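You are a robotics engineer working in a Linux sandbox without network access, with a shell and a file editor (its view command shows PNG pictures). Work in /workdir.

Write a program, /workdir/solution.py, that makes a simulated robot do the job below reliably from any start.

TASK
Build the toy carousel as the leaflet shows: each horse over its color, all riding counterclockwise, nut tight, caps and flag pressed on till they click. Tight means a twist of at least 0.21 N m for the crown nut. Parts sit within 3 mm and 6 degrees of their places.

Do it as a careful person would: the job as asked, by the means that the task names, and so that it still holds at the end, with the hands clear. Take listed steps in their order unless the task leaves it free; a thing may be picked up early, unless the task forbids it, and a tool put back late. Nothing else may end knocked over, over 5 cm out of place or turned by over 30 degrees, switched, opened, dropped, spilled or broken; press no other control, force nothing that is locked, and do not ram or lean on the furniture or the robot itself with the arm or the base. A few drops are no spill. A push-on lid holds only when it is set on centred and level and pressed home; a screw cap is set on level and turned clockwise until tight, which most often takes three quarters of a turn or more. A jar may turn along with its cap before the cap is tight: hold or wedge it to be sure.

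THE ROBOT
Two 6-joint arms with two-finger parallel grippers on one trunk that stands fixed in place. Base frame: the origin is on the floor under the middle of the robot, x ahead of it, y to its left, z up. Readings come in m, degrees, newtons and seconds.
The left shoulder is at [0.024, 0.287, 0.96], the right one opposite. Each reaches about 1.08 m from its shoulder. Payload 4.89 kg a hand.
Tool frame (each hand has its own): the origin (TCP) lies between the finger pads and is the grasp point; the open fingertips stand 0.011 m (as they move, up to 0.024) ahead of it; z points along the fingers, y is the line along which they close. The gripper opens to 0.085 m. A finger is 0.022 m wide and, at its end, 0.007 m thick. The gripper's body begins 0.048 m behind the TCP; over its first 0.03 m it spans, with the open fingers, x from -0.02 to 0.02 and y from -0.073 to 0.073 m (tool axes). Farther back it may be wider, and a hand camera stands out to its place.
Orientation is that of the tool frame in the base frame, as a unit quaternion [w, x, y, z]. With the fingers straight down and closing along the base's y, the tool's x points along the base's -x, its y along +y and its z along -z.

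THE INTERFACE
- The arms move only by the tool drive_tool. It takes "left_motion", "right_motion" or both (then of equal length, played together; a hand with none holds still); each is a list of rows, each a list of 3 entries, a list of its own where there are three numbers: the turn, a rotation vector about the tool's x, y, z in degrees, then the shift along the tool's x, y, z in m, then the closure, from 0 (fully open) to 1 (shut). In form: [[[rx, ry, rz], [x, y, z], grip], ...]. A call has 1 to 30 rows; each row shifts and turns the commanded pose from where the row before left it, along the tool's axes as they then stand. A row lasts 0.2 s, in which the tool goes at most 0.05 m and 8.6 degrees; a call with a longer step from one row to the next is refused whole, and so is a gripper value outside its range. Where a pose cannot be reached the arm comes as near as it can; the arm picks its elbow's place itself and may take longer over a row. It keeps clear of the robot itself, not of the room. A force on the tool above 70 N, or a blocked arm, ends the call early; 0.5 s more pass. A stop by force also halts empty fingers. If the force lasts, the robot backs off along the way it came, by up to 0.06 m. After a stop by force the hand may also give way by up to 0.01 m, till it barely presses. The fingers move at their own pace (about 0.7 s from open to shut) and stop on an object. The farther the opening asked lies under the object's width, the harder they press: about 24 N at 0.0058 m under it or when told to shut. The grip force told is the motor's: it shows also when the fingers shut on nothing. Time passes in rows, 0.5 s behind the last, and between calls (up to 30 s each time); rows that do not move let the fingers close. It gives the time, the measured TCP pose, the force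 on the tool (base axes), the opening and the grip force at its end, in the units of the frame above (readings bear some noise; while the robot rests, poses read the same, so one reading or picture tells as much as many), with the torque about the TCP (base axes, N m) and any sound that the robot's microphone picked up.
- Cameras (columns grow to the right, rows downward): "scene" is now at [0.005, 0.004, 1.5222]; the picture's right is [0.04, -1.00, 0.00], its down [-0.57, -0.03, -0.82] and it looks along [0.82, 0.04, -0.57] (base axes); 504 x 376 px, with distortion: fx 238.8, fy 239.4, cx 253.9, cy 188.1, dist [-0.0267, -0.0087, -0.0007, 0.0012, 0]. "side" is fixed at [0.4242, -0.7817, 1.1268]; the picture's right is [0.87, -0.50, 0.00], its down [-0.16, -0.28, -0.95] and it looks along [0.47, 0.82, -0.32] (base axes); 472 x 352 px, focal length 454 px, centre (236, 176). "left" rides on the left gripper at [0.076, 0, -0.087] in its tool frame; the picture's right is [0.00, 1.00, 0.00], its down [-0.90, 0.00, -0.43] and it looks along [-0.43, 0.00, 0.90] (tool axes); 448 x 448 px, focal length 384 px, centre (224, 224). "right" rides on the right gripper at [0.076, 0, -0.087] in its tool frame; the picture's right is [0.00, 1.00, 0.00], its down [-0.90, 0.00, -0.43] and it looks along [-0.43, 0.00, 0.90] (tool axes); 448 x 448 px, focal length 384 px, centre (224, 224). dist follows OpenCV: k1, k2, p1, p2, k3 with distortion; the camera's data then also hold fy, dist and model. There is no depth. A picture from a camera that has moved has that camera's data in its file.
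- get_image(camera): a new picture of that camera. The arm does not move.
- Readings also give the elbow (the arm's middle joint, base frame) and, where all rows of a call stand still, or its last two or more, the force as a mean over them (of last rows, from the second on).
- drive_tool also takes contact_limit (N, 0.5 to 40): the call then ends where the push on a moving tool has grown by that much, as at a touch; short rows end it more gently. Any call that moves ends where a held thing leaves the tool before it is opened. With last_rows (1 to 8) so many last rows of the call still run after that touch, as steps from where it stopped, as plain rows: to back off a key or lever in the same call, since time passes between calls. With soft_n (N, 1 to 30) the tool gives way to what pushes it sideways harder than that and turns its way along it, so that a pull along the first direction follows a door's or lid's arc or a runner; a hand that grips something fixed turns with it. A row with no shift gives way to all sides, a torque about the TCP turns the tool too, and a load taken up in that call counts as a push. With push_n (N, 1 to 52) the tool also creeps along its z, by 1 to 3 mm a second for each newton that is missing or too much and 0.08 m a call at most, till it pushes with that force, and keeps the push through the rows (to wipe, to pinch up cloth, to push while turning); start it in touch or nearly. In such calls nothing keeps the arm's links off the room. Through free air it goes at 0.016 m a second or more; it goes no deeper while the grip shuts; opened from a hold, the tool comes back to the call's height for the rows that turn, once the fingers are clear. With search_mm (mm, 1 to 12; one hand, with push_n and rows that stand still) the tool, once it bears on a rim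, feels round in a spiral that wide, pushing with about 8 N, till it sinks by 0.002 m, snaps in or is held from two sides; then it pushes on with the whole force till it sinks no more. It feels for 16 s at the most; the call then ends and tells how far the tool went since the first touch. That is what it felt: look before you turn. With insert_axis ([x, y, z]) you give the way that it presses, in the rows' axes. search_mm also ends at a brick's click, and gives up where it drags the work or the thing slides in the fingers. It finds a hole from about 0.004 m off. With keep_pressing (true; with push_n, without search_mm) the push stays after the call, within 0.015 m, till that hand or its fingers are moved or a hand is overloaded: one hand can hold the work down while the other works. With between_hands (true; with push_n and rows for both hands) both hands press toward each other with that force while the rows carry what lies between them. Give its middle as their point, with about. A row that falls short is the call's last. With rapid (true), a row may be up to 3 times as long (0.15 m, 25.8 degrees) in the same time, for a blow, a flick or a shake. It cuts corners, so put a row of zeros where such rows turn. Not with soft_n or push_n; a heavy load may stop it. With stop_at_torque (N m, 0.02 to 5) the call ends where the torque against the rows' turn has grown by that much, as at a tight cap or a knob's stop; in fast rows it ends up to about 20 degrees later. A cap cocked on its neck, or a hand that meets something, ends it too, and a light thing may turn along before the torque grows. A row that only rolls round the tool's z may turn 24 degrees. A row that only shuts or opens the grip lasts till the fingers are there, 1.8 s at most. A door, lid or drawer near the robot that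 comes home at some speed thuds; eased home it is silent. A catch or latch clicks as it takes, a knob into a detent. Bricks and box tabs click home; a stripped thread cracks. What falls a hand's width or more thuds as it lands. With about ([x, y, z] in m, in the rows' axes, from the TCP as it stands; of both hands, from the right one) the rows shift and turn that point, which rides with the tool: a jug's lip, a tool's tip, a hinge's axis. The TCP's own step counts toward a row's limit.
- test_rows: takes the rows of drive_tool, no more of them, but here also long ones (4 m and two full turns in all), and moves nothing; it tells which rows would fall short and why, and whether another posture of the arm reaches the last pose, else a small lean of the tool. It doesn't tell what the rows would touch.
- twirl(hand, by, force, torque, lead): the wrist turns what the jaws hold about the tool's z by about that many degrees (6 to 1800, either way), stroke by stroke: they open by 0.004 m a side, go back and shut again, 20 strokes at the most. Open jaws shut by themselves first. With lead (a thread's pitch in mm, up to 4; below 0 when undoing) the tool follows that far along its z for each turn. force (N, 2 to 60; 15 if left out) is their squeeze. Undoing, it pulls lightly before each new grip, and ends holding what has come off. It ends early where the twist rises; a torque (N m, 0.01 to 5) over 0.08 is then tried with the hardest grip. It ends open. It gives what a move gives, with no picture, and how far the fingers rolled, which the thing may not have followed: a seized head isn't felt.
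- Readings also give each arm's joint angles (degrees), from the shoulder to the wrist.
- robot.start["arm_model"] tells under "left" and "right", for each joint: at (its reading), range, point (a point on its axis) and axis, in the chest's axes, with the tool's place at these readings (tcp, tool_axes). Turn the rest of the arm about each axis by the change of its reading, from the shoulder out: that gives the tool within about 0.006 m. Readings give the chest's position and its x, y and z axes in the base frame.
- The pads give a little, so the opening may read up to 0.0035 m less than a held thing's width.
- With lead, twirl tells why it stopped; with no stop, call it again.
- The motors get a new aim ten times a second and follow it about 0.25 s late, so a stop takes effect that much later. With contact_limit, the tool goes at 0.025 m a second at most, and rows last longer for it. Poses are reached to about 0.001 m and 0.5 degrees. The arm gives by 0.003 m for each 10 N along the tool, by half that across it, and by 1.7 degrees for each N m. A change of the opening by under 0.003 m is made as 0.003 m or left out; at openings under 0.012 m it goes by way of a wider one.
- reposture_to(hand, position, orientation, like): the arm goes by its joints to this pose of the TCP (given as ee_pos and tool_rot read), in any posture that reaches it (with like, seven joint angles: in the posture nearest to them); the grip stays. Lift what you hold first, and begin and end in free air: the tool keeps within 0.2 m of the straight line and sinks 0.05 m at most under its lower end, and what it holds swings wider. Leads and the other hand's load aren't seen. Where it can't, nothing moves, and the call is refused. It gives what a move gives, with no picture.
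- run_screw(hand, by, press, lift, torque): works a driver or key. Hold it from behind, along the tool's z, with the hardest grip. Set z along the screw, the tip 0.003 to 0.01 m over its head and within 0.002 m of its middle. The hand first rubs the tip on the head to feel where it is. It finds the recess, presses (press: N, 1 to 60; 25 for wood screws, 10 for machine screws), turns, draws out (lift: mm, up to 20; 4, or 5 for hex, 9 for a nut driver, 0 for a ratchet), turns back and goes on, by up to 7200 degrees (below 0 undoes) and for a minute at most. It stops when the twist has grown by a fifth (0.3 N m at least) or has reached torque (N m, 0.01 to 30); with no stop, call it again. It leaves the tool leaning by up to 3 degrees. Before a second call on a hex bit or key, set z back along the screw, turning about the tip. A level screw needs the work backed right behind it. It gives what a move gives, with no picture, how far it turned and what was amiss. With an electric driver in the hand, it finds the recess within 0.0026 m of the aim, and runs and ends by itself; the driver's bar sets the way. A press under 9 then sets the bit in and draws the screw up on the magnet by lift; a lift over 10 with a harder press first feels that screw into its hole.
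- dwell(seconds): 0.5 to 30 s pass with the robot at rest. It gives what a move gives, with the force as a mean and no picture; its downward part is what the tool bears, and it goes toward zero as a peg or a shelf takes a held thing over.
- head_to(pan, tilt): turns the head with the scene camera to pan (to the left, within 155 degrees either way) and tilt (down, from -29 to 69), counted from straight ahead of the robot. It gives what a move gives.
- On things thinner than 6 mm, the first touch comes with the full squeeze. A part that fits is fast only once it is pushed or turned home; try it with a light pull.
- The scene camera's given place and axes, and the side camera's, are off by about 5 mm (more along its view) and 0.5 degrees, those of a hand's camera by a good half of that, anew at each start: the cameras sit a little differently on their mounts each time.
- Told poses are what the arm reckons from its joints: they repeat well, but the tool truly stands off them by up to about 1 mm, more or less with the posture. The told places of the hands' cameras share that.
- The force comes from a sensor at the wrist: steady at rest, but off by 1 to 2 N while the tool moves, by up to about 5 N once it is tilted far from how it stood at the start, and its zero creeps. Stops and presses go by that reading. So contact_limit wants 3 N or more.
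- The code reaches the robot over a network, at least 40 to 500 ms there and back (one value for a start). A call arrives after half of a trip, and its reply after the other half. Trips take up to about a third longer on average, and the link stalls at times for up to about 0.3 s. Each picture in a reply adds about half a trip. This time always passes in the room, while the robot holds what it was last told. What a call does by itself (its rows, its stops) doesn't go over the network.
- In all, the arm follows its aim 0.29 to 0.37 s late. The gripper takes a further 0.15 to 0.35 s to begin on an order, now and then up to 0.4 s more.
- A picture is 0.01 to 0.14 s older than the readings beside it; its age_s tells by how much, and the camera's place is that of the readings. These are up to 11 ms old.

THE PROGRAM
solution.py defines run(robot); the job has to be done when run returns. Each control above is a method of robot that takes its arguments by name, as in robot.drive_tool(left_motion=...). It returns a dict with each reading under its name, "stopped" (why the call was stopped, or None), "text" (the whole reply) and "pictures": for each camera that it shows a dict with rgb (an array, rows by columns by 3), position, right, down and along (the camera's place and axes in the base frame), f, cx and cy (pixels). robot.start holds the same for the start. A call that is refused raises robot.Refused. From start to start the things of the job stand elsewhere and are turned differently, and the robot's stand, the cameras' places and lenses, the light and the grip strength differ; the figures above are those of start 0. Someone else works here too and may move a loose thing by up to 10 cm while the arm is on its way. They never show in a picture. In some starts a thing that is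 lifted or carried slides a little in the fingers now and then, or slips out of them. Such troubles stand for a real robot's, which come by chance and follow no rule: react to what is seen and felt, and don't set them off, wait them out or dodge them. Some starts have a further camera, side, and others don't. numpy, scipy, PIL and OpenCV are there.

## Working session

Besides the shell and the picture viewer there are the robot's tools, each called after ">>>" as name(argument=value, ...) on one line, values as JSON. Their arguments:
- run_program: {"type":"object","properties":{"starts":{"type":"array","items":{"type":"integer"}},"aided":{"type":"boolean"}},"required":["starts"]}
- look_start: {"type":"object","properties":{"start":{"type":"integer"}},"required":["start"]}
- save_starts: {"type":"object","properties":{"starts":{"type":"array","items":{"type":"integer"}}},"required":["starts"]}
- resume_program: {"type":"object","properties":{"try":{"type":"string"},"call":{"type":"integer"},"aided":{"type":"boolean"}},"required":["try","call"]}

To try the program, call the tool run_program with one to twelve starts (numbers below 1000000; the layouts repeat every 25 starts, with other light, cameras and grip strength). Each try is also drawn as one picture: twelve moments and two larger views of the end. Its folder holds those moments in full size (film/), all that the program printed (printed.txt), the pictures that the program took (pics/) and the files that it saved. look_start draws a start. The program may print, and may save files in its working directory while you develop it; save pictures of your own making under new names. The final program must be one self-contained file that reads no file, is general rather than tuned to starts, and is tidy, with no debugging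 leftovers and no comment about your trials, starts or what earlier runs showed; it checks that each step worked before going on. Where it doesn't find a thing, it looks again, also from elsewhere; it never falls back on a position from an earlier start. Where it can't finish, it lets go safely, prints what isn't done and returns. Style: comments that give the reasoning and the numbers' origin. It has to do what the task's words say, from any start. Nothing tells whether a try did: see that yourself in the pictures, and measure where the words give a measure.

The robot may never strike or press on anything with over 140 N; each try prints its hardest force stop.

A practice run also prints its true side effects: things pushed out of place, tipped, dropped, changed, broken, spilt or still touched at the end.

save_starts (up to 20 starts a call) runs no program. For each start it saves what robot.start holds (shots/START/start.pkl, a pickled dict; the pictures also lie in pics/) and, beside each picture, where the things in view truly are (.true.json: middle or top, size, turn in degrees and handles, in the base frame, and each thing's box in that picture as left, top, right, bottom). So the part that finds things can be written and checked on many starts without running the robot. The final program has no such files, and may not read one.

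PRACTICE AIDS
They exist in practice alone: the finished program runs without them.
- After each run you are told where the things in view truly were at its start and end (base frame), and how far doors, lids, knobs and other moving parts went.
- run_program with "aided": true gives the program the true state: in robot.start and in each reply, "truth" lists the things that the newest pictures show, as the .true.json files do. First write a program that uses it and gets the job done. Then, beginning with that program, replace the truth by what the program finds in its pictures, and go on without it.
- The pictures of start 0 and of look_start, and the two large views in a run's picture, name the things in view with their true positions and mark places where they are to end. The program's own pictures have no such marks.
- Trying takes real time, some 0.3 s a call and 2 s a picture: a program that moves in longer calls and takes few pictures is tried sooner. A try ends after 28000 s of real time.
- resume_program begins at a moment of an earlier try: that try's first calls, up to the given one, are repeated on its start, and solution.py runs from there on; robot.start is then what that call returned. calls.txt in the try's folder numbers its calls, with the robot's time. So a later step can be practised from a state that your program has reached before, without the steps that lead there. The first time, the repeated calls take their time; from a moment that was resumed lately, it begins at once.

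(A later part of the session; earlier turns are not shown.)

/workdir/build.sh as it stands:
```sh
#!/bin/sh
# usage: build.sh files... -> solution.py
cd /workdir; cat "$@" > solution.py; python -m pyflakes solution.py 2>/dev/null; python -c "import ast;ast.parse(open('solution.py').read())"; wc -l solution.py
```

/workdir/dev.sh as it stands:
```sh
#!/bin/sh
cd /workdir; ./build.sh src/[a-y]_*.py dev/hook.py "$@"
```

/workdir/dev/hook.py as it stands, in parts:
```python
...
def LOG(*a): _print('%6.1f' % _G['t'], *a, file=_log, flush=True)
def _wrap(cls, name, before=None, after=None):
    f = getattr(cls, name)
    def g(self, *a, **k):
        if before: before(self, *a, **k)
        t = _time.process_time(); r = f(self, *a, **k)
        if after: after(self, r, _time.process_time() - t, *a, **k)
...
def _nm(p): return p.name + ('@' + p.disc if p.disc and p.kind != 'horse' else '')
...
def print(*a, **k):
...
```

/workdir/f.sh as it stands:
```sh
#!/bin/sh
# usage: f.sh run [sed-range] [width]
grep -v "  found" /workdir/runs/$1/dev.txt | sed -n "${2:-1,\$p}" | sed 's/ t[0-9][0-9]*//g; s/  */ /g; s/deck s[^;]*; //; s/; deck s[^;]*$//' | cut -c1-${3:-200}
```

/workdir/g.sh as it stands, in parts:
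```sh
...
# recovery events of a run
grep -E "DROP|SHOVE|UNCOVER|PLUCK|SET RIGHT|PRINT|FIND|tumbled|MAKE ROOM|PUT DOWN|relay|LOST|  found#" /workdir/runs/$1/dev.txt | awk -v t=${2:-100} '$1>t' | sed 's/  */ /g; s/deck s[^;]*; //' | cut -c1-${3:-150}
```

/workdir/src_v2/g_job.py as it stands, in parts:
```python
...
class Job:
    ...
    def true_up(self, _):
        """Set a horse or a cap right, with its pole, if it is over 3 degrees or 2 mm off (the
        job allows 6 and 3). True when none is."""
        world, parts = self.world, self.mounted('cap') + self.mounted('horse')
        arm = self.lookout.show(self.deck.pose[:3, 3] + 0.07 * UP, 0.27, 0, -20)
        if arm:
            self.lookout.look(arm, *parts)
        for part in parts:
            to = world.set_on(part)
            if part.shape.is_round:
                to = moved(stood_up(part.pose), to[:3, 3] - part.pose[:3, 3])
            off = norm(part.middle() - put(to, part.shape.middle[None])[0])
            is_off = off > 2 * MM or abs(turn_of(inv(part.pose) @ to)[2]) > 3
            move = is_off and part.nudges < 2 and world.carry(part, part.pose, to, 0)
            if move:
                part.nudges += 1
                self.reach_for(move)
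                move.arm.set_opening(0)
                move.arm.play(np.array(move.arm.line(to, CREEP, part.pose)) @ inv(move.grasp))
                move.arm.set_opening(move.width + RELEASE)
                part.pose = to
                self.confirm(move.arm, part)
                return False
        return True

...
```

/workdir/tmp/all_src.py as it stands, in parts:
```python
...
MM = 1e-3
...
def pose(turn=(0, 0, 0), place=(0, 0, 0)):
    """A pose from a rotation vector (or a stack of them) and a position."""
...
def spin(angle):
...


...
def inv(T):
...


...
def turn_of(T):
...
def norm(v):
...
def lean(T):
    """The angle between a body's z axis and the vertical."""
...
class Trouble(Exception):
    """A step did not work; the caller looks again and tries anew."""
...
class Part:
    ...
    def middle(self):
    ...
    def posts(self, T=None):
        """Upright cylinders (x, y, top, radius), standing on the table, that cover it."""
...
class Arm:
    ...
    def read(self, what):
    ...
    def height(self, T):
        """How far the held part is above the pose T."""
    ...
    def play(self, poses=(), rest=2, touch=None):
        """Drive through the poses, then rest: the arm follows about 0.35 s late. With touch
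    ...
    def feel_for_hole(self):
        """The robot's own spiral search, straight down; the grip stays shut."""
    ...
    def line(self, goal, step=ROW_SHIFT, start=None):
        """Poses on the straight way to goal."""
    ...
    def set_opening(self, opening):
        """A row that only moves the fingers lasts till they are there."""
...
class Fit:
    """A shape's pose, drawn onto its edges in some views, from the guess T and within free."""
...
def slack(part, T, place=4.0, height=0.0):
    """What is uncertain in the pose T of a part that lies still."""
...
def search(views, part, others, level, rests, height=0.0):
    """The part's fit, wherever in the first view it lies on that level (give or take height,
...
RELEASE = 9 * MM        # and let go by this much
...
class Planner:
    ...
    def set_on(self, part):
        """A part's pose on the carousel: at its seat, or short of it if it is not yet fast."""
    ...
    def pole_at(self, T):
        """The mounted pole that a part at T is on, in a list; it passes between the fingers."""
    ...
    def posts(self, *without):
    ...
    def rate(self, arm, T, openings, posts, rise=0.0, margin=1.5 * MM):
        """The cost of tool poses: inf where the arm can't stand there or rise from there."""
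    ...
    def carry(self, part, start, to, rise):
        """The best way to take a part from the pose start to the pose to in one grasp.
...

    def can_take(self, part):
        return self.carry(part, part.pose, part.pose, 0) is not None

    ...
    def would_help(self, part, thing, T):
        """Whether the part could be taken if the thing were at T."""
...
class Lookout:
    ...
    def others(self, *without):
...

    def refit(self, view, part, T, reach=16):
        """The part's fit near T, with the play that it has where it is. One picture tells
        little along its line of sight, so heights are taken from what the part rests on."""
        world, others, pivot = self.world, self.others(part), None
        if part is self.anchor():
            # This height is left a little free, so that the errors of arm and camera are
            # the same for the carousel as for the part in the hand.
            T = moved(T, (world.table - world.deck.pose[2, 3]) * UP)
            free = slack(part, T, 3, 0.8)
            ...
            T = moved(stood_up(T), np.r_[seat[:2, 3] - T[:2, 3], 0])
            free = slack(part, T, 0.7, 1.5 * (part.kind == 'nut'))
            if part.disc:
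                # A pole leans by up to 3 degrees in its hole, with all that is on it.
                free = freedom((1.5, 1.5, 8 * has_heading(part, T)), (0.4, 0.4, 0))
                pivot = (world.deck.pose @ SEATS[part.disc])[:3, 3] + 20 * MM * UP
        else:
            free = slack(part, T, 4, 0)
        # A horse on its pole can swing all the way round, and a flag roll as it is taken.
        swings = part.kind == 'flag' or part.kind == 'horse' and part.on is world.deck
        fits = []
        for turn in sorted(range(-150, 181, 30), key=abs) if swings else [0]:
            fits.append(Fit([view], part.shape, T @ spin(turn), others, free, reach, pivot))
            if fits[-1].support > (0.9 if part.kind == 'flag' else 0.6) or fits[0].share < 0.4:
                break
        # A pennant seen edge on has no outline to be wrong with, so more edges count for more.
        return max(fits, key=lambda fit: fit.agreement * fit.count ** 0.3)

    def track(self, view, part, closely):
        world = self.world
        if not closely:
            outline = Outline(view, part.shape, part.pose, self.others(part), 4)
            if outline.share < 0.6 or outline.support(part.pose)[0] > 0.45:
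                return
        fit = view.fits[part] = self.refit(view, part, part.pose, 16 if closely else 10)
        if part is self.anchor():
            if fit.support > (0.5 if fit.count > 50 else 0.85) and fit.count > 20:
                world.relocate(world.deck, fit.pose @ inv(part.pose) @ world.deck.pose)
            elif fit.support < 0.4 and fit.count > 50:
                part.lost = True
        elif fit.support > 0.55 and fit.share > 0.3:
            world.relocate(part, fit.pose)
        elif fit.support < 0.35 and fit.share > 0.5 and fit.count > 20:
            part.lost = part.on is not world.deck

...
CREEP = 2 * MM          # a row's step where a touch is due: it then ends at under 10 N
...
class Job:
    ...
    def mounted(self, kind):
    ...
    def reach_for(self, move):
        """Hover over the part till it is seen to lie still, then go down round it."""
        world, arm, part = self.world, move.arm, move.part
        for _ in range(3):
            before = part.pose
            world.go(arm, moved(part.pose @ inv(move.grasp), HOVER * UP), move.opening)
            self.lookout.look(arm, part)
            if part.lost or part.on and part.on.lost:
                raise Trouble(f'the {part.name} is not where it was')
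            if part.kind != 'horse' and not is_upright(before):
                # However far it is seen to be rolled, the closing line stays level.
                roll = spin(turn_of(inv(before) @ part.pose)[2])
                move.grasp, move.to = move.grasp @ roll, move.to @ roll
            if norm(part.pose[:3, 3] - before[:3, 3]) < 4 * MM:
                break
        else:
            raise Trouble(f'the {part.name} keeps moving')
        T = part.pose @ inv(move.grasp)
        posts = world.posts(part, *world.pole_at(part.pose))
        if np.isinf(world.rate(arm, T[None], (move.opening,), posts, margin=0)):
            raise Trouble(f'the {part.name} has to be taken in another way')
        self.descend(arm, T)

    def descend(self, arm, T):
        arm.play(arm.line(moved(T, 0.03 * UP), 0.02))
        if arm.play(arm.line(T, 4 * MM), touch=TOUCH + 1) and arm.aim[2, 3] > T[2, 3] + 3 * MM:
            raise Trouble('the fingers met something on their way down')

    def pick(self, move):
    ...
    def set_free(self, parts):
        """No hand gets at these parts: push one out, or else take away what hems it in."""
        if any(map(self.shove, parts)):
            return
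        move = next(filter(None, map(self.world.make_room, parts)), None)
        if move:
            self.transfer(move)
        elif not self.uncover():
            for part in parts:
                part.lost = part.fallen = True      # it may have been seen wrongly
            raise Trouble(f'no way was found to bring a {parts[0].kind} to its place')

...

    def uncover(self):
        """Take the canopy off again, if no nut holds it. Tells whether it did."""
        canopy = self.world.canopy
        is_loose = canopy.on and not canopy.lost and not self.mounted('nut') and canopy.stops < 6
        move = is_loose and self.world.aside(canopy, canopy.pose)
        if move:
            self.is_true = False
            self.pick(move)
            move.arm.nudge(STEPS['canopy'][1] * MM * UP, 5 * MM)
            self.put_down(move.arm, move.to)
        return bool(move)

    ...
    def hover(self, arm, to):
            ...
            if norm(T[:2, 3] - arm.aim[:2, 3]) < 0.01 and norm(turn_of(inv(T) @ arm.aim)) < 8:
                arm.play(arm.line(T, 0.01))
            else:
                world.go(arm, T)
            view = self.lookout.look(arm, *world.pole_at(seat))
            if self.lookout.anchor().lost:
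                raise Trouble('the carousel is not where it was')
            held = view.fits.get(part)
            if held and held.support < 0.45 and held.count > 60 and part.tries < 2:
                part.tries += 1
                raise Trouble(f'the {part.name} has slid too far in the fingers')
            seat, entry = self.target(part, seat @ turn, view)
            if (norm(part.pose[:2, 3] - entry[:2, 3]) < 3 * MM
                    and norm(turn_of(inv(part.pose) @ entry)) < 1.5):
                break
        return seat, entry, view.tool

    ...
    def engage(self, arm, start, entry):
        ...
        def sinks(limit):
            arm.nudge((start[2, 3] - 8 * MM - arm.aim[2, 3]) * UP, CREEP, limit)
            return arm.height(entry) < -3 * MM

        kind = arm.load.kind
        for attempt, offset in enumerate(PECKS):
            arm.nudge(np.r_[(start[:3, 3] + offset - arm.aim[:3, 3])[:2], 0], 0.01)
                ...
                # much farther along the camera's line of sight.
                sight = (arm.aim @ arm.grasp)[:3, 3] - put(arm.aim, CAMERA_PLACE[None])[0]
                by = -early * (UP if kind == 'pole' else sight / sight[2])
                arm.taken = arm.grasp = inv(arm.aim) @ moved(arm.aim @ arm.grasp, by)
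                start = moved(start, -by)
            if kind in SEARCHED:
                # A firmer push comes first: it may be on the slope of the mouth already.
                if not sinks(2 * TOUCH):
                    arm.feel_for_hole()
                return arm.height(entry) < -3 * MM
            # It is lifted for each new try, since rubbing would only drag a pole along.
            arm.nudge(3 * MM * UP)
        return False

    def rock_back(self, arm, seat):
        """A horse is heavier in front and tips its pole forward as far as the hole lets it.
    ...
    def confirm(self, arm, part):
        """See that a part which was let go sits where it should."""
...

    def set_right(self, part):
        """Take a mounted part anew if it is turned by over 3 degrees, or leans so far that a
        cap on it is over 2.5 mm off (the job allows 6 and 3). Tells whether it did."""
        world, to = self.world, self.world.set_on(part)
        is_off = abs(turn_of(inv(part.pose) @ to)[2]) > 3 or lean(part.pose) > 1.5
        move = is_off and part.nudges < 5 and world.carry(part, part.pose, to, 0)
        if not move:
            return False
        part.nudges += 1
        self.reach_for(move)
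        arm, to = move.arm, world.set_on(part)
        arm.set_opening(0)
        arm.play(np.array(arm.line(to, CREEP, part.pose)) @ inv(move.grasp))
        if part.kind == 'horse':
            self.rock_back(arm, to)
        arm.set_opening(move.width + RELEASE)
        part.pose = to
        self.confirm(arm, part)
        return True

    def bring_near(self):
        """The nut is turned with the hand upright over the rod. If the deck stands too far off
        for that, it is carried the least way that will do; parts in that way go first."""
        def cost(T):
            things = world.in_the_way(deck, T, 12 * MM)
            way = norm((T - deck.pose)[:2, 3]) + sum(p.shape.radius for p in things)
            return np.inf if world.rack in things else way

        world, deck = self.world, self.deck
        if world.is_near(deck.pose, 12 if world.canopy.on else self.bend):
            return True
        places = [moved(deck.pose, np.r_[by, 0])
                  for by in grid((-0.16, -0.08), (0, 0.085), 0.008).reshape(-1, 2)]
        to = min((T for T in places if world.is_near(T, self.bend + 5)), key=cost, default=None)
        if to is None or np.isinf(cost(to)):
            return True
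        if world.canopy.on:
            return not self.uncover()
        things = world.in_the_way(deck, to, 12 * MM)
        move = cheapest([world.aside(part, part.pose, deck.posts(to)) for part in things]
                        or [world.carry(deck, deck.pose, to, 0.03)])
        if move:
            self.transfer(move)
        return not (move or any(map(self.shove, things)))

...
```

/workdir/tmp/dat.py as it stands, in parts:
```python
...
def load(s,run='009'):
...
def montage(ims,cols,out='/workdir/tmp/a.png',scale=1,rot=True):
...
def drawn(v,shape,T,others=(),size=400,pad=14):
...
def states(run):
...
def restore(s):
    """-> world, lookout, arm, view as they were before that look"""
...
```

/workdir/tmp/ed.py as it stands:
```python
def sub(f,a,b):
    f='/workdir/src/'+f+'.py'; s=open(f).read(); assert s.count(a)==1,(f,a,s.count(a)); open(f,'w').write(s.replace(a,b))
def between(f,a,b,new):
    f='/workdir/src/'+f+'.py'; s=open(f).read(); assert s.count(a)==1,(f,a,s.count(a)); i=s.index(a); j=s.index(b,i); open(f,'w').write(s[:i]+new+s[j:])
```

```bash
cd /workdir/tmp; cat > e3.py <<'EOF'
from ed import *
# --- a horse seen the wrong way round
between('f_look',"        # A horse on its pole can swing all the way round","        # A pennant seen edge on",
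"""        # A horse that was half hidden may have been taken for one that looks the other way.
        # On its pole it can swing all the way round, and a flag may roll as it is taken.
        turns, fits = [0] + [180] * (part.kind in ('horse', 'flag')), []
        if part.kind == 'flag' or part.kind == 'horse' and part.on is world.deck:
            turns += [side * turn for turn in range(30, 180, 30) for side in (-1, 1)]
        for turn in turns:
            fits.append(Fit([view], part.shape, T @ spin(turn), others, free, reach, pivot))
            enough = 0.6 if turn and part.kind == 'horse' else 0.9
            if max(fit.support for fit in fits) > enough or fits[0].share < 0.4:
                break
""")
between('g_job',"            if norm(part.pose[:3, 3] - before[:3, 3]) < 4 * MM:\n                break","    def descend(",
"""            T = part.pose @ inv(move.grasp)
            cost = world.rate(arm, T[None], (move.opening,),
                              world.posts(part, *world.pole_at(part.pose)), margin=0)
            if np.isinf(cost) or norm(turn_of(inv(arm.aim) @ T)) > 30:
                raise Trouble(f'the {part.name} has to be taken in another way')
            if norm(part.pose[:3, 3] - before[:3, 3]) < 4 * MM:
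                self.descend(arm, T)
                return
        raise Trouble(f'the {part.name} keeps moving')

""")
# --- the flag turning in the fingers
sub('g_job',"""            if held and held.support < 0.45 and held.count > 60 and part.tries < 2:
                part.tries += 1
                raise Trouble(f'the {part.name} has slid too far in the fingers')
""","""            has_slid = held and held.support < 0.45 and held.count > 60
            # The flag's foot is 20 mm wide as it is held, but 18.4 mm if it turns by 20 degrees.
            has_turned = part.kind == 'flag' and arm.read('gripper_width') < 19.4 * MM
            if (has_slid or has_turned) and part.tries < 2:
                part.tries += 1
                raise Trouble(f'the {part.name} has moved too far in the fingers')
""")
# --- a cap on the cone of the pole's tip
sub('g_job',"""            return arm.height(entry) < -3 * MM

        kind = arm.load.kind
""","""            return arm.height(entry) < -depth

        kind = arm.load.kind
        depth = (5 if kind == 'cap' else 3) * MM    # a cap can catch on the 4 mm cone of its pole
""")
sub('g_job',"""                    arm.feel_for_hole()
                return arm.height(entry) < -3 * MM""","""                    arm.feel_for_hole()
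                return arm.height(entry) < -depth""")
# --- turning a mounted part
between('g_job',"    def set_right(self, part):","    def bring_near(",
'''    def set_right(self, part):
        """Take a mounted part anew if it is turned by over 3 degrees, or leans so far that a
        cap on it is over 2.5 mm off (the job allows 6 and 3). Tells whether it did."""
        off = turn_of(inv(self.world.set_on(part)) @ part.pose)[2]
        # A long turn is made in stages, each with a new grip.
        stages = dict.fromkeys(off - np.clip(off, -most, most) for most in (60, 30, 15))
        return (abs(off) > 3 or lean(part.pose) > 1.5) and self.swing(part, stages)

    def swing(self, part, angles):
        """Turn a mounted part on its pin, to the first of some angles from its right heading
        that a hand can bring it to. Tells whether it did."""
        world = self.world
        for angle in angles if part.nudges < 8 else ():
            if move := world.turning(part, world.set_on(part) @ spin(angle)):
                break
        else:
            return False
        part.nudges += 1
        self.reach_for(move)
        arm, to = move.arm, world.set_on(part) @ spin(angle)
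        try:
            arm.set_opening(0)
            arm.play(np.array(arm.line(to, CREEP, part.pose)) @ inv(move.grasp))
            if part.kind == 'horse':
                self.rock_back(arm, to)
        finally:    # a hand that left with its fingers shut would pull the pole out
            arm.set_opening(move.width + RELEASE)
        part.pose = to
        self.confirm(arm, part)
        return True

''')
sub('e_plan',"    def can_take(self, part):",'''    def turning(self, part, to):
        """The way to turn a part on its pin to the pose to, if the hand is free all along."""
        move = self.carry(part, part.pose, to, 0)
        if move is None:
            return None
        way = np.array(move.arm.line(to, CREEP, part.pose)) @ inv(move.grasp)
        cost = self.rate(move.arm, way, (move.width + RELEASE,),
                         self.posts(part, *self.pole_at(to)), margin=0)
        return move if np.isfinite(cost).all() else None

    def can_take(self, part):''')
sub('e_plan',"move.arm.line(to, CREEP, part.pose)","move.arm.line(to, start=part.pose)")
sub('g_job',"        elif not self.uncover():\n            for part in parts:","        elif not (self.uncover() or any(map(self.open_up, parts))):\n            for part in parts:")
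sub('g_job',"    def uncover(self):",'''    def open_up(self, part):
        """Swing a horse aside that stands over a fallen part; if that doesn't lay the part
        bare, it may sweep it out. Tells whether it did."""
        def hinders(angle):
            return not world.would_help(part, horse, world.set_on(horse) @ spin(angle))

        world = self.world
        for horse in sorted(self.mounted('horse'), key=lambda p: norm(p.middle() - part.middle())):
            if norm((horse.middle() - part.middle())[:2]) > 0.06 or world.can_take(part):
                break
            off = turn_of(inv(world.set_on(horse)) @ horse.pose)[2]
            self.is_true = False
            if self.swing(horse, sorted(off + np.array([40, -40, 60, -60]), key=hinders)):
                part.lost = part.fallen = True
                return True
        return False

    def uncover(self):''')
EOF
python e3.py; cat > t3.py <<'EOF'
from dat import *
import re,os
runs=sys.argv[1:]; N=0
for d in sorted(sum((glob.glob(f'/workdir/runs/{r}*/dev.txt') for r in runs),[])):
    t=open(d).read(); run=d.split('/')[-2]; S=None
    for l in t.split('\n'):
        m=re.search(r'look#(\d+)',l)
        if not m: continue
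        for name,s in re.findall(r'(?<![*\w])(\w+ horse) s(\S+)',l):
            if not 0.3<float(s)<=0.9: continue
            S=S or states(run); w,lo,arm,v=restore(S[int(m.group(1))]); part=[p for p in w.parts if p.name==name][0]
            if part.lost: continue
            f=lo.refit(v,part,part.pose,16); turn=turn_of(inv(part.pose)@f.pose)[2]; N+=1
            if abs(turn)>15: print(run,m.group(1),name,'was',s,'now %.2f h%.2f turn %.0f'%(f.support,f.share,turn),flush=True)
print(runs,N)
EOF
export OMP_NUM_THREADS=1; (timeout 540 python t3.py 024 020 > o1.txt 2>&1 &); sleep 3; timeout 540 python t3.py 027 026 > o2.txt 2>&1; sleep 20; cat o1.txt o2.txt
```

```text
024_start71 42 green horse was 0.49 now 0.93 h0.82 turn -179
['024', '020'] 74
027_start103 50 white horse was 0.80 now 0.55 h1.00 turn -174
027_start105 51 green horse was 0.58 now 1.00 h1.00 turn 180
027_start97 42 green horse was 0.75 now 0.75 h1.00 turn 180
['027', '026'] 74
```

```bash
cd /workdir; for a in "024_start71 42" "027_start103 50" "027_start97 42"; do set -- $a; echo $a; grep -B3 -A6 "look#$2 " runs/$1/dev.txt | sed 's/  */ /g; s/deck s[^;]*; //' | cut -c1-230; done; cd tmp; cat > t.py <<'EOF'
from dat import *
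ims=[]
for run,n,name in (('024_start71',42,'green horse'),('027_start103',50,'white horse'),('027_start97',42,'green horse')):
    S=states(run); w,lo,arm,v=restore(S[n]); part=[p for p in w.parts if p.name==name][0]
    for t in (0,180):
        f=Fit([v],part.shape,part.pose@spin(t),lo.others(part),slack(part,part.pose,4,0),16); print(run,t,'%.2f %.2f %d'%(f.support,f.agreement,f.count)); ims.append(drawn(v,part.shape,f.pose,lo.others(part),pad=30))
montage(ims[::2]+ims[1::2],3)
EOF
OMP_NUM_THREADS=1 python t.py
```

```text
024_start71 42
 344.0 down10 free h 0.4 xy-entry [0.6 0.7] xy-seat [1.1 1.5] F [-0.7 0.1 5.1]
 349.7 look#41 r c160 0.6s yellow horse s0.99 h1.00 n239 d[0.5 1.8 0.1] l1.9 E[ 0.2 -0.4 -1.2] t1 y-0
 349.7 PLAN white horse white right cost 2.3 tilt 22/23 1.5s
 359.8 look#42 r c164 0.7s white horse s0.98 h1.00 n201 d[-0.4 -0.8 0. ] l0.0 E[-0.7 -1.5 -0.2] t0 y0 ; green horse s0.49 h0.82 n9 d[0. 0. 0.] l0.0 E[ 0.9 -0.8 -0.2] t0 y0
 366.3 picked w15.9
 372.6 look#43 r c169 0.8s *white horse s0.90 h0.98 n134 d[ 1.1 -0.5 -0.6] l0.4 E[ 0.3 0. -0.6] t1 y1 ; pole@white s0.92 h1.00 n61 d[ 1.1 0.6 -0.1] l1.0 E[ 0.7 -0.2 -0.6] t0
 374.9 look#44 r c171 0.8s *white horse s0.90 h0.98 n133 d[0. 0.1 0.1] l0.3 E[ 0.2 0.1 -0.4] t1 y1 ; pole@white s0.89 h1.00 n68 d[ 0.2 -0.1 0.2] l1.1 E[ 0.9 -0.2 -0.4] t0
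 381.8 down4 free h 46.3 xy-entry [-1. 0.2] xy-seat [1. 0.5] F [-0.1 0.6 1.8]
 389.5 down10 free h -0.3 xy-entry [-3. 0.5] xy-seat [-1. 0.8] F [-0.7 0.3 6.9]
 395.2 look#45 r c179 0.5s white horse s0.94 h1.00 n108 d[-1.1 0.5 -0.1] l1.1 E[ 0.4 -0.9 -1.2] t2 y0
027_start103 50
 506.1 look#49 l c183 0.8s *pink horse s0.89 h0.99 n347 d[ 0.6 -0.8 -0.4] l0.1 E[-0.5 -0.8 0.3] t0 y-0 ; pole@pink s0.85 h0.89 n66 d[ 0.2 -0.9 -0.1] l1.1 E[-0. -1. 0.1] t0
 514.0 down4 free h 46.5 xy-entry [-1. 0.9] xy-seat [-0.4 -1.1] F [-1.7 2.6 -1.2]
 522.3 down10 free h 0.2 xy-entry [-1.3 3. ] xy-seat [-0.6 1. ] F [-2.2 3. 3. ]
 528.9 look#50 l c191 1.0s pink horse s1.00 h1.00 n249 d[-0.1 0.1 0.1] l0.2 E[-0.4 -0.5 0.6] t0 y-0 ; rack s0.15 h1.00 n2 d[0. 0. 0.] l0.0 ; white horse s0.80 h1.00 n33 d[4.4 1.3 0. ] l0.0 E[ 3.4 -2.3 0.5] t0 y5
 528.9 PLAN green horse green right cost 6.3 relay tilt 0/0 13.9s
 555.8 look#51 r c195 0.6s green horse s0.99 h1.00 n257 d[ 0.5 0.8 -1.2] l0.0 E[ 0.8 -0.3 -0.7] t0 y-0 ; white horse s0.71 h0.82 n197 d[-3.3 1.3 -1.2] l0.0 E[ 0.1 -1.1 -0.7] t0 y0
 563.6 picked w16.1
 563.6 PUT DOWN green horse [670.5 -40.1 739.9]
 568.8 look#52 r c200 0.5s *green horse s0.95 h0.99 n168 d[-0.3 -0.9 -0.6] l0.3 E[ 0.4 -0.7 -0.8] t0 y-0 ; deck s1.00 h0.12 n20 d[-0. -1.1 0.3] l0.0 E[-0.4 -1.1 -1. ] t0 y0
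 576.1 touch z 784.6 F [0.5 0.1 0.1]
027_start97 42
 353.0 down10 free h -0.0 xy-entry [-0.5 -1.8] xy-seat [-0.1 -0.4] F [-1.5 0.4 3.9]
 358.9 look#41 r c152 0.6s yellow horse s0.96 h1.00 n250 d[-0. -0. -0.] l0.3 E[ 0.5 -0.6 -0.8] t0 y0
 358.9 PLAN blue horse blue left cost 3.6 tilt 23/23 1.7s
 375.4 look#42 l c156 0.8s blue horse s1.00 h1.00 n373 d[-0.7 0. 2.2] l0.0 E[-1. -1.1 1.4] t0 y-0 ; green horse s0.75 h1.00 n9 d[-1.4 -1. 2.2] l0.0 E[-1.3 -1.7 1.4] t0 y0 ; cap s0.83 h1.00 n10 d[-1.5 -3.3 2.2] l0.0 E[-1.7 -4.1 1. 
 382.4 picked w16.1
 387.6 look#43 l c161 0.7s *blue horse s0.97 h0.79 n309 d[ 0.3 0. -0.2] l0.5 E[-0.2 -0.7 0.7] t0 y-0 ; pole@blue s0.76 h1.00 n71 d[-1. -0.1 -0.3] l0.9 E[ 0.3 -1. 0.7] t0
 394.6 down4 free h 46.9 xy-entry [ 0.4 -0.4] xy-seat [ 1.9 -0.8] F [-1.6 0. 0.6]
 402.3 down10 free h 0.4 xy-entry [-0.1 -0. ] xy-seat [ 1.4 -0.4] F [-2.3 0. 3.7]
 408.2 look#44 l c169 0.6s blue horse s1.00 h0.94 n245 d[ 0.5 -0.4 0.3] l0.5 E[-0.4 -1.2 1.4] t0 y-0
 408.2 PLAN white horse white right cost 3.9 tilt 15/15 1.7s
024_start71 0 0.49 0.29 9
024_start71 180 0.93 0.55 14
027_start103 0 0.67 0.40 18
027_start103 180 0.55 0.32 82
027_start97 0 0.75 0.61 9
027_start97 180 0.75 0.61 9
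```

View /workdir/tmp/a.png

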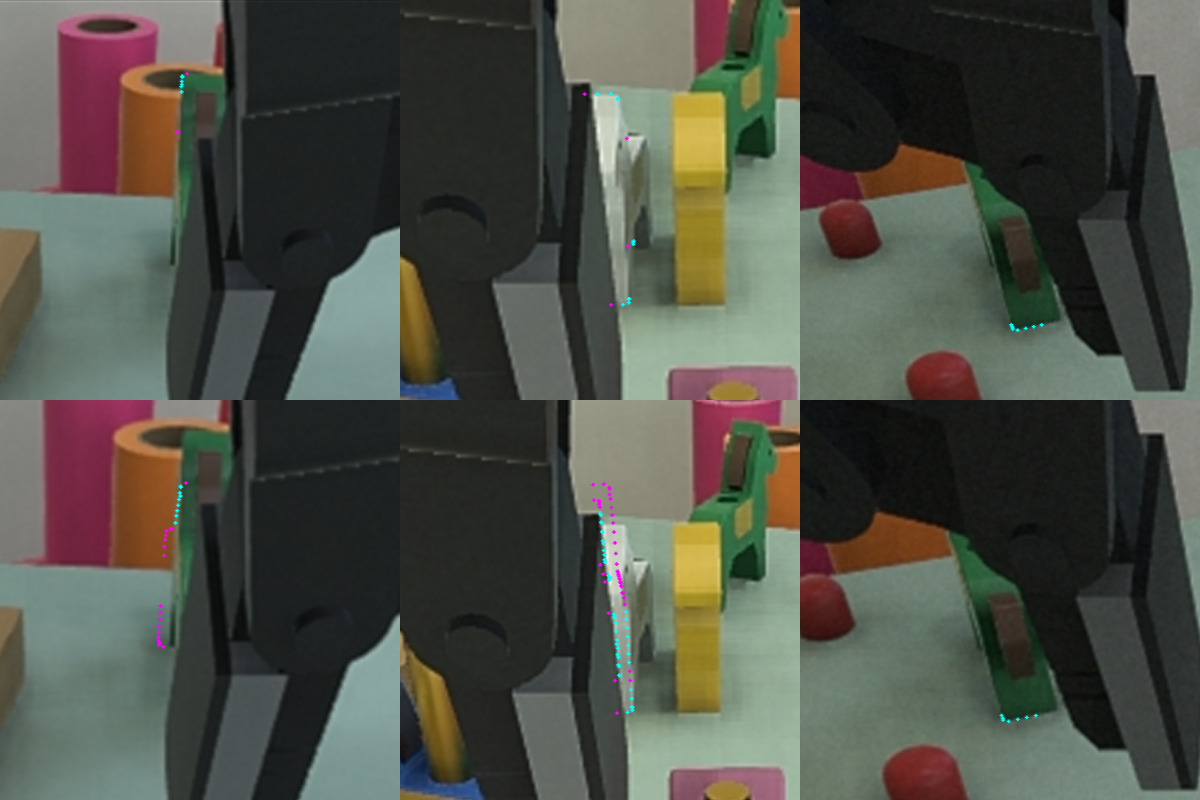

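```bash
cd /workdir/tmp; cat > e4.py <<'EOF'
from ed import *
sub('f_look',"    def refit(self, view, part, T, reach=16):","    def refit(self, view, part, T, closely=True):")
sub('f_look',"""        for turn in turns:
            fits.append(Fit([view], part.shape, T @ spin(turn), others, free, reach, pivot))
""","""        for turn in turns if closely else [0]:
            fits.append(Fit([view], part.shape, T @ spin(turn), others, free,
                            16 if closely else 10, pivot))
""")
sub('f_look',"self.refit(view, part, part.pose, 16 if closely else 10)","self.refit(view, part, part.pose, closely)")
sub('f_look',"        elif fit.support > 0.55 and fit.share > 0.3:","        elif fit.support > 0.55 and fit.share > 0.3 and fit.count > 15:")
EOF
python e4.py; cd ..; ./build.sh src/[a-y]_*.py; python tmp/lint.py; cat dev/resume.py; cat tmp/mock.py | head -60; cat tmp/chk.py
```

```text
2401 solution.py
unused def run
unused local edges {'eye'}


# ---- DEV: go on from a saved state ----
def _load_states(run):
    f = open(f'/workdir/runs/{run}/states.pkl', 'rb'); S = {}
    while True:
        try: s = pickle.load(f)
        except Exception: return S
        S[s['n']] = s
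_run2 = run
def run(robot):
    name, n, limit = open('/workdir/dev/resume.txt').read().split(); _G['limit'] = float(limit); n = int(n); S = _load_states(name)
    first = pickle.load(open(f'/workdir/shots/{int(name.split("start")[1]) % 25}/start.pkl', 'rb'))
    robot.start.setdefault('arm_model', first['arm_model'])
    if 'left_ee_pos' not in robot.start: robot.start.update({k: v for k, v in robot.dwell(seconds=0.5).items() if k != 'pictures'})
    def survey(self):
        w = self.world; s = S[n + 1]; w.table = s['table']
        for arm in w.arms: arm.eye.__dict__.update([S[k] for k in S if k <= n and S[k]['arm'] == arm.name][-1]['eye'])
        for p, d in zip(w.parts, s['parts']):
            p.__dict__.update(d); p.on = None if d['on'] is None else w.parts[d['on']]
        w.bare[(w.cells[..., 0] > 0.6) & (w.cells[..., 0] < 1.0) & (abs(w.cells[..., 1]) < 0.45)] = True
    Lookout.survey = survey
    for step in ('true_up', 'bring_near'):
        def guard(self, f=getattr(Job, step)): return True if self.world.canopy.on else f(self)
        setattr(Job, step, guard)
    _run2(robot)
"""planning-only mock: python mock.py mode first last   (mode: plain | moved | drop:<kind>)"""
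import sys,io,contextlib
from dat import *
class Refused(Exception): pass
class Fake:
    Refused=Refused
    def __init__(s,n):
        s.start=lay.robot(n).start; s.r={k:v for k,v in s.start.items() if k!='pictures'}; s.r.update(text='',stopped=None); s.T={h:Arm(s,h).aim for h in('left','right')}; s.block=0; s.t=0
    def drive_tool(s,**k):
        for h in s.T:
            for t,p,g in k.get(h+'_motion',[]):
                assert norm(np.array(t))<8.6 and norm(np.array(p))<0.05,(t,p)
                s.T[h]=s.T[h]@pose(t,p); s.t+=0.2; s.r[h+'_gripper_width']=max(s.block,0.085*(1-g))
            s.r[h+'_ee_pos']=s.T[h][:3,3]; s.r[h+'_tool_rot']=np.roll(Rotation.from_matrix(s.T[h][:3,:3]).as_quat(),1)
        s.t+=0.9; return dict(s.r)
    def dwell(s,seconds): return s.r
    def twirl(s,**k): return dict(s.r,stopped='torque asked for')
LYING=(0,90,0); RESTS=dict(column=[shift(),pitch(90)],pole=[pitch(90)],horse=[shift(),pose((90,0,0)),pose((-90,0,0))],cap=[shift(),pitch(90),pitch(180)],nut=[shift(),pitch(90),pitch(180)],flag=FLAG_RESTS,canopy=[shift()])
def free(w,p,T,gap=0.012):
    P=w.posts(p); q=p.posts(T)
    return (norm(q[:,None,:2]-P[:,:2])-q[:,None,3]-P[:,3]).min()>gap and 0.57<T[0,3]<1.05 and abs(T[1,3])<0.5
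def trial(n,mode,seed=0,verbose=False):
    rng=np.random.default_rng(n*100+seed); r=Fake(n); j=Job(r); w=j.world; lo=j.lookout; log=[]
    src=lay.layout(globals(),n); w.bare[(w.cells[...,0]>0.56)&(w.cells[...,0]<1.05)&(abs(w.cells[...,1])<0.55)]=True
    hs=[p for p in src if p.kind=='horse']; rng.shuffle(hs)
    for p in w.parts:
        c=[q for q in (hs if p.kind=='horse' else src) if q.kind==p.kind]
        if c: p.pose=c[0].pose; p.lost=False; (hs if p.kind=='horse' else src).remove(c[0])
    for p,hole in zip(w.kind('pole'),RACK_HOLES): p.pose,p.on,p.lost=w.rack.pose@hole,w.rack,False
    def scatter(p,rests,around=None,reach=0.12):
        for _ in range(2000):
            xy=rng.uniform((0.58,-0.4),(1.0,0.4)) if around is None else around+rng.uniform(-reach,reach,2)
            T=set_down(p.shape,spin(rng.uniform(0,360))@rests[rng.integers(len(rests))],np.r_[xy,w.table])
            if free(w,p,T,0.025 if around is None else 0.002) and (around is not None or p.kind not in('flag','nut') or xy[0]<0.83 and xy[1]>-0.02): p.pose=T; p.lost=False; return
    for p in w.parts:
        if p.pose is None: scatter(p,RESTS[p.kind][:5 if p.kind=='flag' else 1])
    if mode=='moved':
        for _ in range(500):
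            a=rng.uniform(0,6.3); T=moved(w.deck.pose,np.r_[np.cos(a),np.sin(a),0]*rng.uniform(0.06,0.1))
            if free(w,w.deck,T,0.005) and T[0,3]<0.9: w.deck.pose=T; break
    lo.survey=lambda:None; lo.inspect=lambda p:None
    def look(arm,*c):
        if arm.load: w.relocate(arm.load,arm.aim@arm.grasp)
        return types.SimpleNamespace(tool=arm.aim,fits={})
    lo.look=look; lo.rod_top=lambda v:put(w.deck.pose,ROD_END.height*UP[None])[0]
    def find(p):
        if p.kind=='pole': p.pose=set_down(p.shape,pose(LYING),np.r_[p.pose[:2,3],w.table])
        p.lost=p.fallen=False
    lo.find=find
    def lower(arm,seat,entry,tool): arm.play(arm.line(seat@inv(arm.grasp))); return True
    j.lower=lower
    def push(arm,p,most,travel):
        if most>30 or mode=='press' and 0: r.r['text']='heard snap'; arm.note(r.r); r.r['text']=''; p.fast=True
    j.push=push
    on=Arm.nudge
    for a in w.arms: a.nudge=(lambda a:lambda by,step=ROW_SHIFT,touch=None:on(a,by,step) or bool(touch))(a)
    orf=j.reach_for
    def reach_for(m):
        r.block=0; orf(m); r.block=m.width
        log.append('%s%s:%s%.0f'%(m.part.kind[:3],'~'*m.is_relay,m.arm.name[0],m.cost))
"""python chk.py 020 : last truth seen at every seat, against the tolerances"""
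from dat import *
import os
NAME=dict(column='center column',pole='horse pole',horse='carousel horse',cap='pole cap',canopy='striped canopy',nut='crown nut',flag='carousel flag')
SH=dict(column=COLUMN,pole=POLE,horse=horse_shape('pink'),cap=CAP,canopy=CANOPY,nut=NUT,flag=FLAG)
for d in sorted(sum((glob.glob(f'/workdir/runs/{a}*') for a in sys.argv[1:]),[])):
    if not os.path.exists(d+'/states.pkl'): continue
    L=[s['truth'] for s in states(os.path.basename(d)).values()]+[pickle.load(open(f,'rb')) for f in glob.glob(d+'/end_*.pkl')]
    D=None; last={}
    for t in filter(None,L):
        for a in t:
            if 'deck' in a['name']: D=moved(spin(a['yaw']),np.r_[a['centre'][:2],0.74])
        if D is None: continue
        for k in STEPS:
            for c in (COLOURS if k in('pole','horse','cap') else [None]):
                P=D@seat_of(k,c); m=put(P,SH[k].middle[None])[0]
                for a in t:
                    if a['name']==NAME[k] and norm(np.array(a['centre'])-m)<0.02:
                        e=(np.array(a['centre'])-m)/MM; last[k,c]=(norm(e[:2]),e[2],a['tilt'] if k!='column' else min(a['tilt'],180-a['tilt']),wrap(a['yaw']-bearing(P[:2,0])) if k in('horse','flag') else 0)
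    out=[];bad=[]
    for k in STEPS:
        v=np.array([last[q] for q in last if q[0]==k]).reshape(-1,4); n=5 if k in('pole','horse','cap') else 1
        if len(v)<n: bad.append(f'{k}:{len(v)}/{n}')
        if len(v):
            w=v[abs(v).argmax(0),range(4)]; out.append('%s %.0f/%.0f/t%d'%(k[:3],w[0],w[1],w[2])+(' y%.0f'%w[3])*(k in('horse','flag')))
            if w[0]>2.8 or abs(w[1])>1.8 or w[2]>2 or abs(w[3])>4.5: bad.append(k)
    pr=[l for l in open(d+'/printed.txt').read().split('\n') if l and 'on purpose' not in l]
    print(os.path.basename(d),'BAD '+' '.join(bad) if bad else 'ok ',' | '.join(out),list(dict.fromkeys(pr)) or '')
```

```bash
cd /workdir; cat >> dev/hook.py <<'EOF'
_wrap(Job, 'swing', after=lambda s, r, dt, p, a: LOG('SWING', _nm(p), r, np.array(list(a)), '%.0fs' % dt))
EOF
echo "027_start105 74 2200" > dev/resume.txt; ./dev.sh dev/resume.py
```

```text
2502 solution.py
```

>>> resume_program(try="runs/027_start105", call=329, aided=true)

```text
start 105: the program ran to its end; ended at 1271 s after 178 calls; force stops 0; side effects: none; picture: runs/028_start105/film.png
truly, at the start (base frame, m): carousel deck middle [0.824, -0.011, 0.843], turned 4.0 degrees; center column middle [0.645, 0.341, 0.792], turned 3.0 degrees; horse pole middle [0.957, -0.212, 0.799], turned -179.0 degrees; carousel horse middle [0.789, -0.235, 0.772], turned -109.0 degrees; horse pole middle [0.957, -0.26, 0.799], turned -179.0 degrees; carousel horse middle [0.905, -0.214, 0.772], turned -97.0 degrees; horse pole middle [0.958, -0.308, 0.799], turned -179.0 degrees; carousel horse middle [0.693, -0.231, 0.772], turned 112.0 degrees; horse pole middle [0.959, -0.356, 0.799], turned -179.0 degrees; carousel horse middle [0.722, -0.357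, 0.772], turned -58.0 degrees; horse pole middle [0.96, -0.404, 0.799], turned -179.0 degrees; carousel horse middle [0.826, -0.342, 0.772], turned 74.0 degrees; striped canopy middle [0.835, 0.32, 0.768], turned -3.0 degrees; pole cap middle [0.67, -0.447, 0.748], turned -132.0 degrees; pole cap middle [0.677, -0.109, 0.748], turned 85.0 degrees; pole cap middle [0.65, -0.348, 0.748], turned -110.0 degrees
truly, at the end (base frame, m): carousel deck middle [0.824, -0.011, 0.843], turned 4.0 degrees; center column middle [0.824, -0.01, 0.822], turned -33.0 degrees; horse pole middle [0.757, -0.038, 0.804], turned -158.0 degrees; carousel horse middle [0.829, -0.083, 0.816], turned 4.0 degrees; carousel horse middle [0.894, -0.028, 0.816], turned 74.0 degrees; horse pole middle [0.829, -0.083, 0.804], turned -166.0 degrees; carousel horse middle [0.778, 0.044, 0.816], turned -141.0 degrees; carousel horse middle [0.757, -0.038, 0.816], turned -68.0 degrees; striped canopy middle [0.824, -0.011, 0.892], turned -30.0 degrees; carousel flag middle [0.832, -0.01, 0.958], turned 4.0 degrees
```

```bash
cd /workdir; ./f.sh 028_start105 '1,32p' 230; echo "027_start102 94 2600" > dev/resume.txt; ./dev.sh dev/resume.py
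```

```text
 728.0 look#1 r c4 1.5s blue horse s0.95 h0.98 n164 d[ 0.1 -0.1 -0.3] l0.6 E[ 0.6 -0.2 0.2] y-0 ; yellow horse s0.97 h0.98 n116 d[-0.1 0.3 -0.3] l0.4 E[1.1 0.1 0.2] y-0 ; pink horse s0.99 h0.97 n130 d[-0.3 -0.2 -0.3] l0.1 E[0.1 0.
 741.6 look#2 l c8 0.6s green horse s0.96 h1.00 n169 d[-0.1 0.4 0.8] l0.2 E[0.7 0.5 1. ] y-0
 756.6 look#3 l c16 0.5s green horse s0.93 h0.99 n194 d[0.6 0.4 0. ] l0.4 E[0.4 0.1 1. ] y-0
 756.6 SWING green horse True [119.4 149.4 164.4] 2s
 756.6 SET RIGHT green horse
 756.6 TRUE UP False
 766.9 look#4 r c19 1.0s blue horse s0.96 h0.99 n164 d[ 0.1 -0.5 -0.8] l0.6 E[ 0.7 -0.2 0.2] y-0 ; yellow horse s0.96 h0.99 n116 d[ 0.1 -0.3 -0.8] l0.5 E[ 1.1 0.3 -0.8] y-0 ; pink horse s0.99 h0.97 n134 d[ 0. -0.5 -0.8] l0.2 E[0. 
 779.8 look#5 l c23 0.6s green horse s0.93 h0.99 n177 d[0.2 0.1 0.6] l0.3 E[0.4 0.1 0.9] y-0
 794.6 look#6 l c31 0.6s green horse s0.94 h0.98 n188 d[ 0.7 -0.4 0.1] l0.4 E[0.5 0. 1. ] y-0
 794.6 SWING green horse True [ 59.1 89.1 104.1] 2s
 794.6 SET RIGHT green horse
 794.6 TRUE UP False
 805.0 look#7 r c34 1.6s blue horse s0.95 h0.99 n164 d[-0.2 -0.3 -0.8] l0.6 E[ 0.6 -0.2 0.2] y-0 ; yellow horse s0.96 h0.98 n117 d[ 0.1 -0.3 -0.8] l0.7 E[0.3 0.2 0.2] y-0 ; pink horse s0.99 h0.97 n133 d[-0.2 -0.3 -0.8] l0.1 E[ 0. 
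 818.9 look#8 l c38 0.5s green horse s0.91 h0.97 n177 d[ 0.3 -0.4 0.8] l0.4 E[ 0.4 -0.1 1.1] y-0
 833.6 look#9 l c46 0.6s green horse s0.96 h0.94 n171 d[-0.3 -0.4 -0.1] l0.1 E[ 0.1 -0.2 1. ] y0
 833.6 SWING green horse True [ 0. 29. 44.] 3s
 833.6 SET RIGHT green horse
 833.6 TRUE UP False
 844.2 look#10 r c49 1.6s blue horse s0.96 h0.99 n163 d[ 0. 0.2 -0.5] l0.6 E[0.5 0.2 0.4] y-0 ; yellow horse s0.97 h1.00 n117 d[-0. 0.3 -0.5] l0.7 E[ 0.1 0.8 -0.6] y-0 ; pink horse s0.99 h0.97 n132 d[ 0. 0.2 -0.5] l0.2 E[-0. 0.3 0
 844.2 TRUE UP True
 844.2 PLAN canopy None left cost 0.4 tilt 8/7 0.3s
 857.7 look#11 l c53 0.4s deck s0.99 h0.94 n197 d[-0.1 0.4 0.8] l0.0 E[0.3 0.6 0.6] y-1
 863.2 look#12 l c56 0.2s canopy s1.00 h0.83 n129 d[0.2 0.8 0. ] l0.0 E[0.6 0.5 0.1]
 870.1 picked w30.0
 874.8 look#13 l c61 0.4s *canopy s0.90 h0.45 n63 d[-0.1 0.1 -0.1] l0.2 E[0.6 0.2 0.5] 
 881.3 down4 free h 62.7 xy-entry [-0.6 0.3] xy-seat [-0.6 0.3] F [ 0.2 0. -1.6]
 887.9 down10 touch h 22.7 xy-entry [0.2 0.2] xy-seat [0.2 0.2] F [ 3.4 -2.6 0.2]
 892.2 wiggle h 20.3 F [ 4.8 -3.6 -1.9]
 895.7 down12 free h 0.2 xy-entry [0.5 0.2] xy-seat [0.5 0.2] F [ 4.1 -3. 0. ]
 899.5 look#14 l c70 0.2s canopy s0.98 h0.82 n118 d[ 0.8 0. -0.5] l0.0 E[ 1.1 0.6 -0.2]
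 899.5 PLAN nut None left cost 4.0 tilt 8/7 0.5s
 905.7 look#15 l c74 0.2s nut s0.99 h1.00 n80 d[0.5 0.5 0. ] l0.0
2502 solution.py
```

>>> resume_program(try="runs/027_start102", call=431, aided=true)

```text
start 102: the program ran to its end; ended at 1749 s after 221 calls; force stops 0; side effects: none; picture: runs/029_start102/film.png
truly, at the start (base frame, m): carousel deck middle [0.848, 0.044, 0.843], turned 0.0 degrees; center column middle [0.651, 0.036, 0.792], turned 39.0 degrees; horse pole middle [0.928, -0.14, 0.799], turned 179.0 degrees; carousel horse middle [0.704, -0.144, 0.772], turned -106.0 degrees; horse pole middle [0.927, -0.188, 0.799], turned 179.0 degrees; carousel horse middle [0.808, -0.132, 0.772], turned -96.0 degrees; horse pole middle [0.926, -0.236, 0.799], turned 179.0 degrees; carousel horse middle [0.738, -0.263, 0.772], turned 76.0 degrees; horse pole middle [0.925, -0.284, 0.799], turned 179.0 degrees; carousel horse middle [0.803, -0.35, 0.772], turned -81.0 degrees; horse pole middle [0.924, -0.332, 0.799], turned 179.0 degrees; carousel horse middle [0.864, -0.293, 0.772], turned 69.0 degrees; striped canopy middle [0.827, 0.373, 0.768], turned 115.0 degrees; pole cap middle [0.652, -0.055, 0.748], turned -124.0 degrees; pole cap middle [0.636, -0.338, 0.748], turned -84.0 degrees; pole cap middle [0.989, -0.095, 0.748], turned 178.0 degrees
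truly, at the end (base frame, m): carousel deck middle [0.846, 0.047, 0.843], turned 1.0 degrees; center column middle [0.846, 0.047, 0.822], turned 34.0 degrees; carousel horse middle [0.849, -0.025, 0.816], turned 3.0 degrees; carousel horse middle [0.916, 0.028, 0.816], turned 73.0 degrees; horse pole middle [0.849, -0.025, 0.804], turned -147.0 degrees; carousel horse middle [0.803, 0.103, 0.816], turned -143.0 degrees; carousel horse middle [0.779, 0.022, 0.816], turned -71.0 degrees; striped canopy middle [0.846, 0.046, 0.892], turned 86.0 degrees; crown nut middle [0.846, 0.047, 0.926], turned 26.0 degrees; carousel flag middle [0.855, 0.047, 0.958], turned 2.0 degrees
```

```bash
cd /workdir; grep -E "SWING|PLAN|PRINT|FIND|found|snap|PUT|TRUE" runs/029_start102/dev.txt | sed 's/  */ /g' | cut -c1-140; ./build.sh src/[a-y]_*.py; python tmp/lint.py; cp solution.py final_v3.py; ./dev.sh
```

```text
 0.0 FIND cap@green
1080.0 found#4 cap@green [830.9 130.9 787.4] lean 177 E[ 31. 28.5 -78.8] t2
1080.0 PLAN none cap 1s
1124.6 SWING green horse True [-39.7 60.3 -59.7 40.3] 4s
1124.6 FIND cap@green
1144.0 found#10 cap@green [831. 132. 787.9] lean 178 E[ 28.1 27.8 -77.3] t0
1144.0 PLAN cap white left cost 33.0 relay tilt 54/38 19.9s
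1183.6 PUT DOWN cap [652.4 -66.9 751.7]
1203.0 FIND cap@white
1225.6 found#16 cap@white [650.3 -64. 748.8] lean 92 E[-191. -42. -108.5] t0
1225.6 PLAN cap white right cost 15.4 relay tilt 54/38 2.5s
1243.9 PUT DOWN cap [660. 0. 742.3]
1260.3 PLAN cap white left cost 4.1 tilt 22/22 0.8s
1299.3 | 81 drive_tool heard: snap
1341.0 SWING green horse True [ 0. 29.8 44.8] 3s
1341.0 TRUE UP False
1355.8 TRUE UP True
1355.8 PLAN canopy None left cost 0.4 tilt 8/8 0.3s
1400.8 PLAN nut None left cost 4.0 tilt 8/8 0.6s
1653.2 PLAN flag None left cost 14.3 relay tilt 38/52 5.9s
1674.0 PUT DOWN flag [652. 1.7 743.5]
1690.1 PLAN flag None left cost 1.3 tilt 7/7 0.3s
1738.6 | 215 drive_tool heard: snap
2401 solution.py
unused def run
unused local edges {'eye'}
2476 solution.py
```

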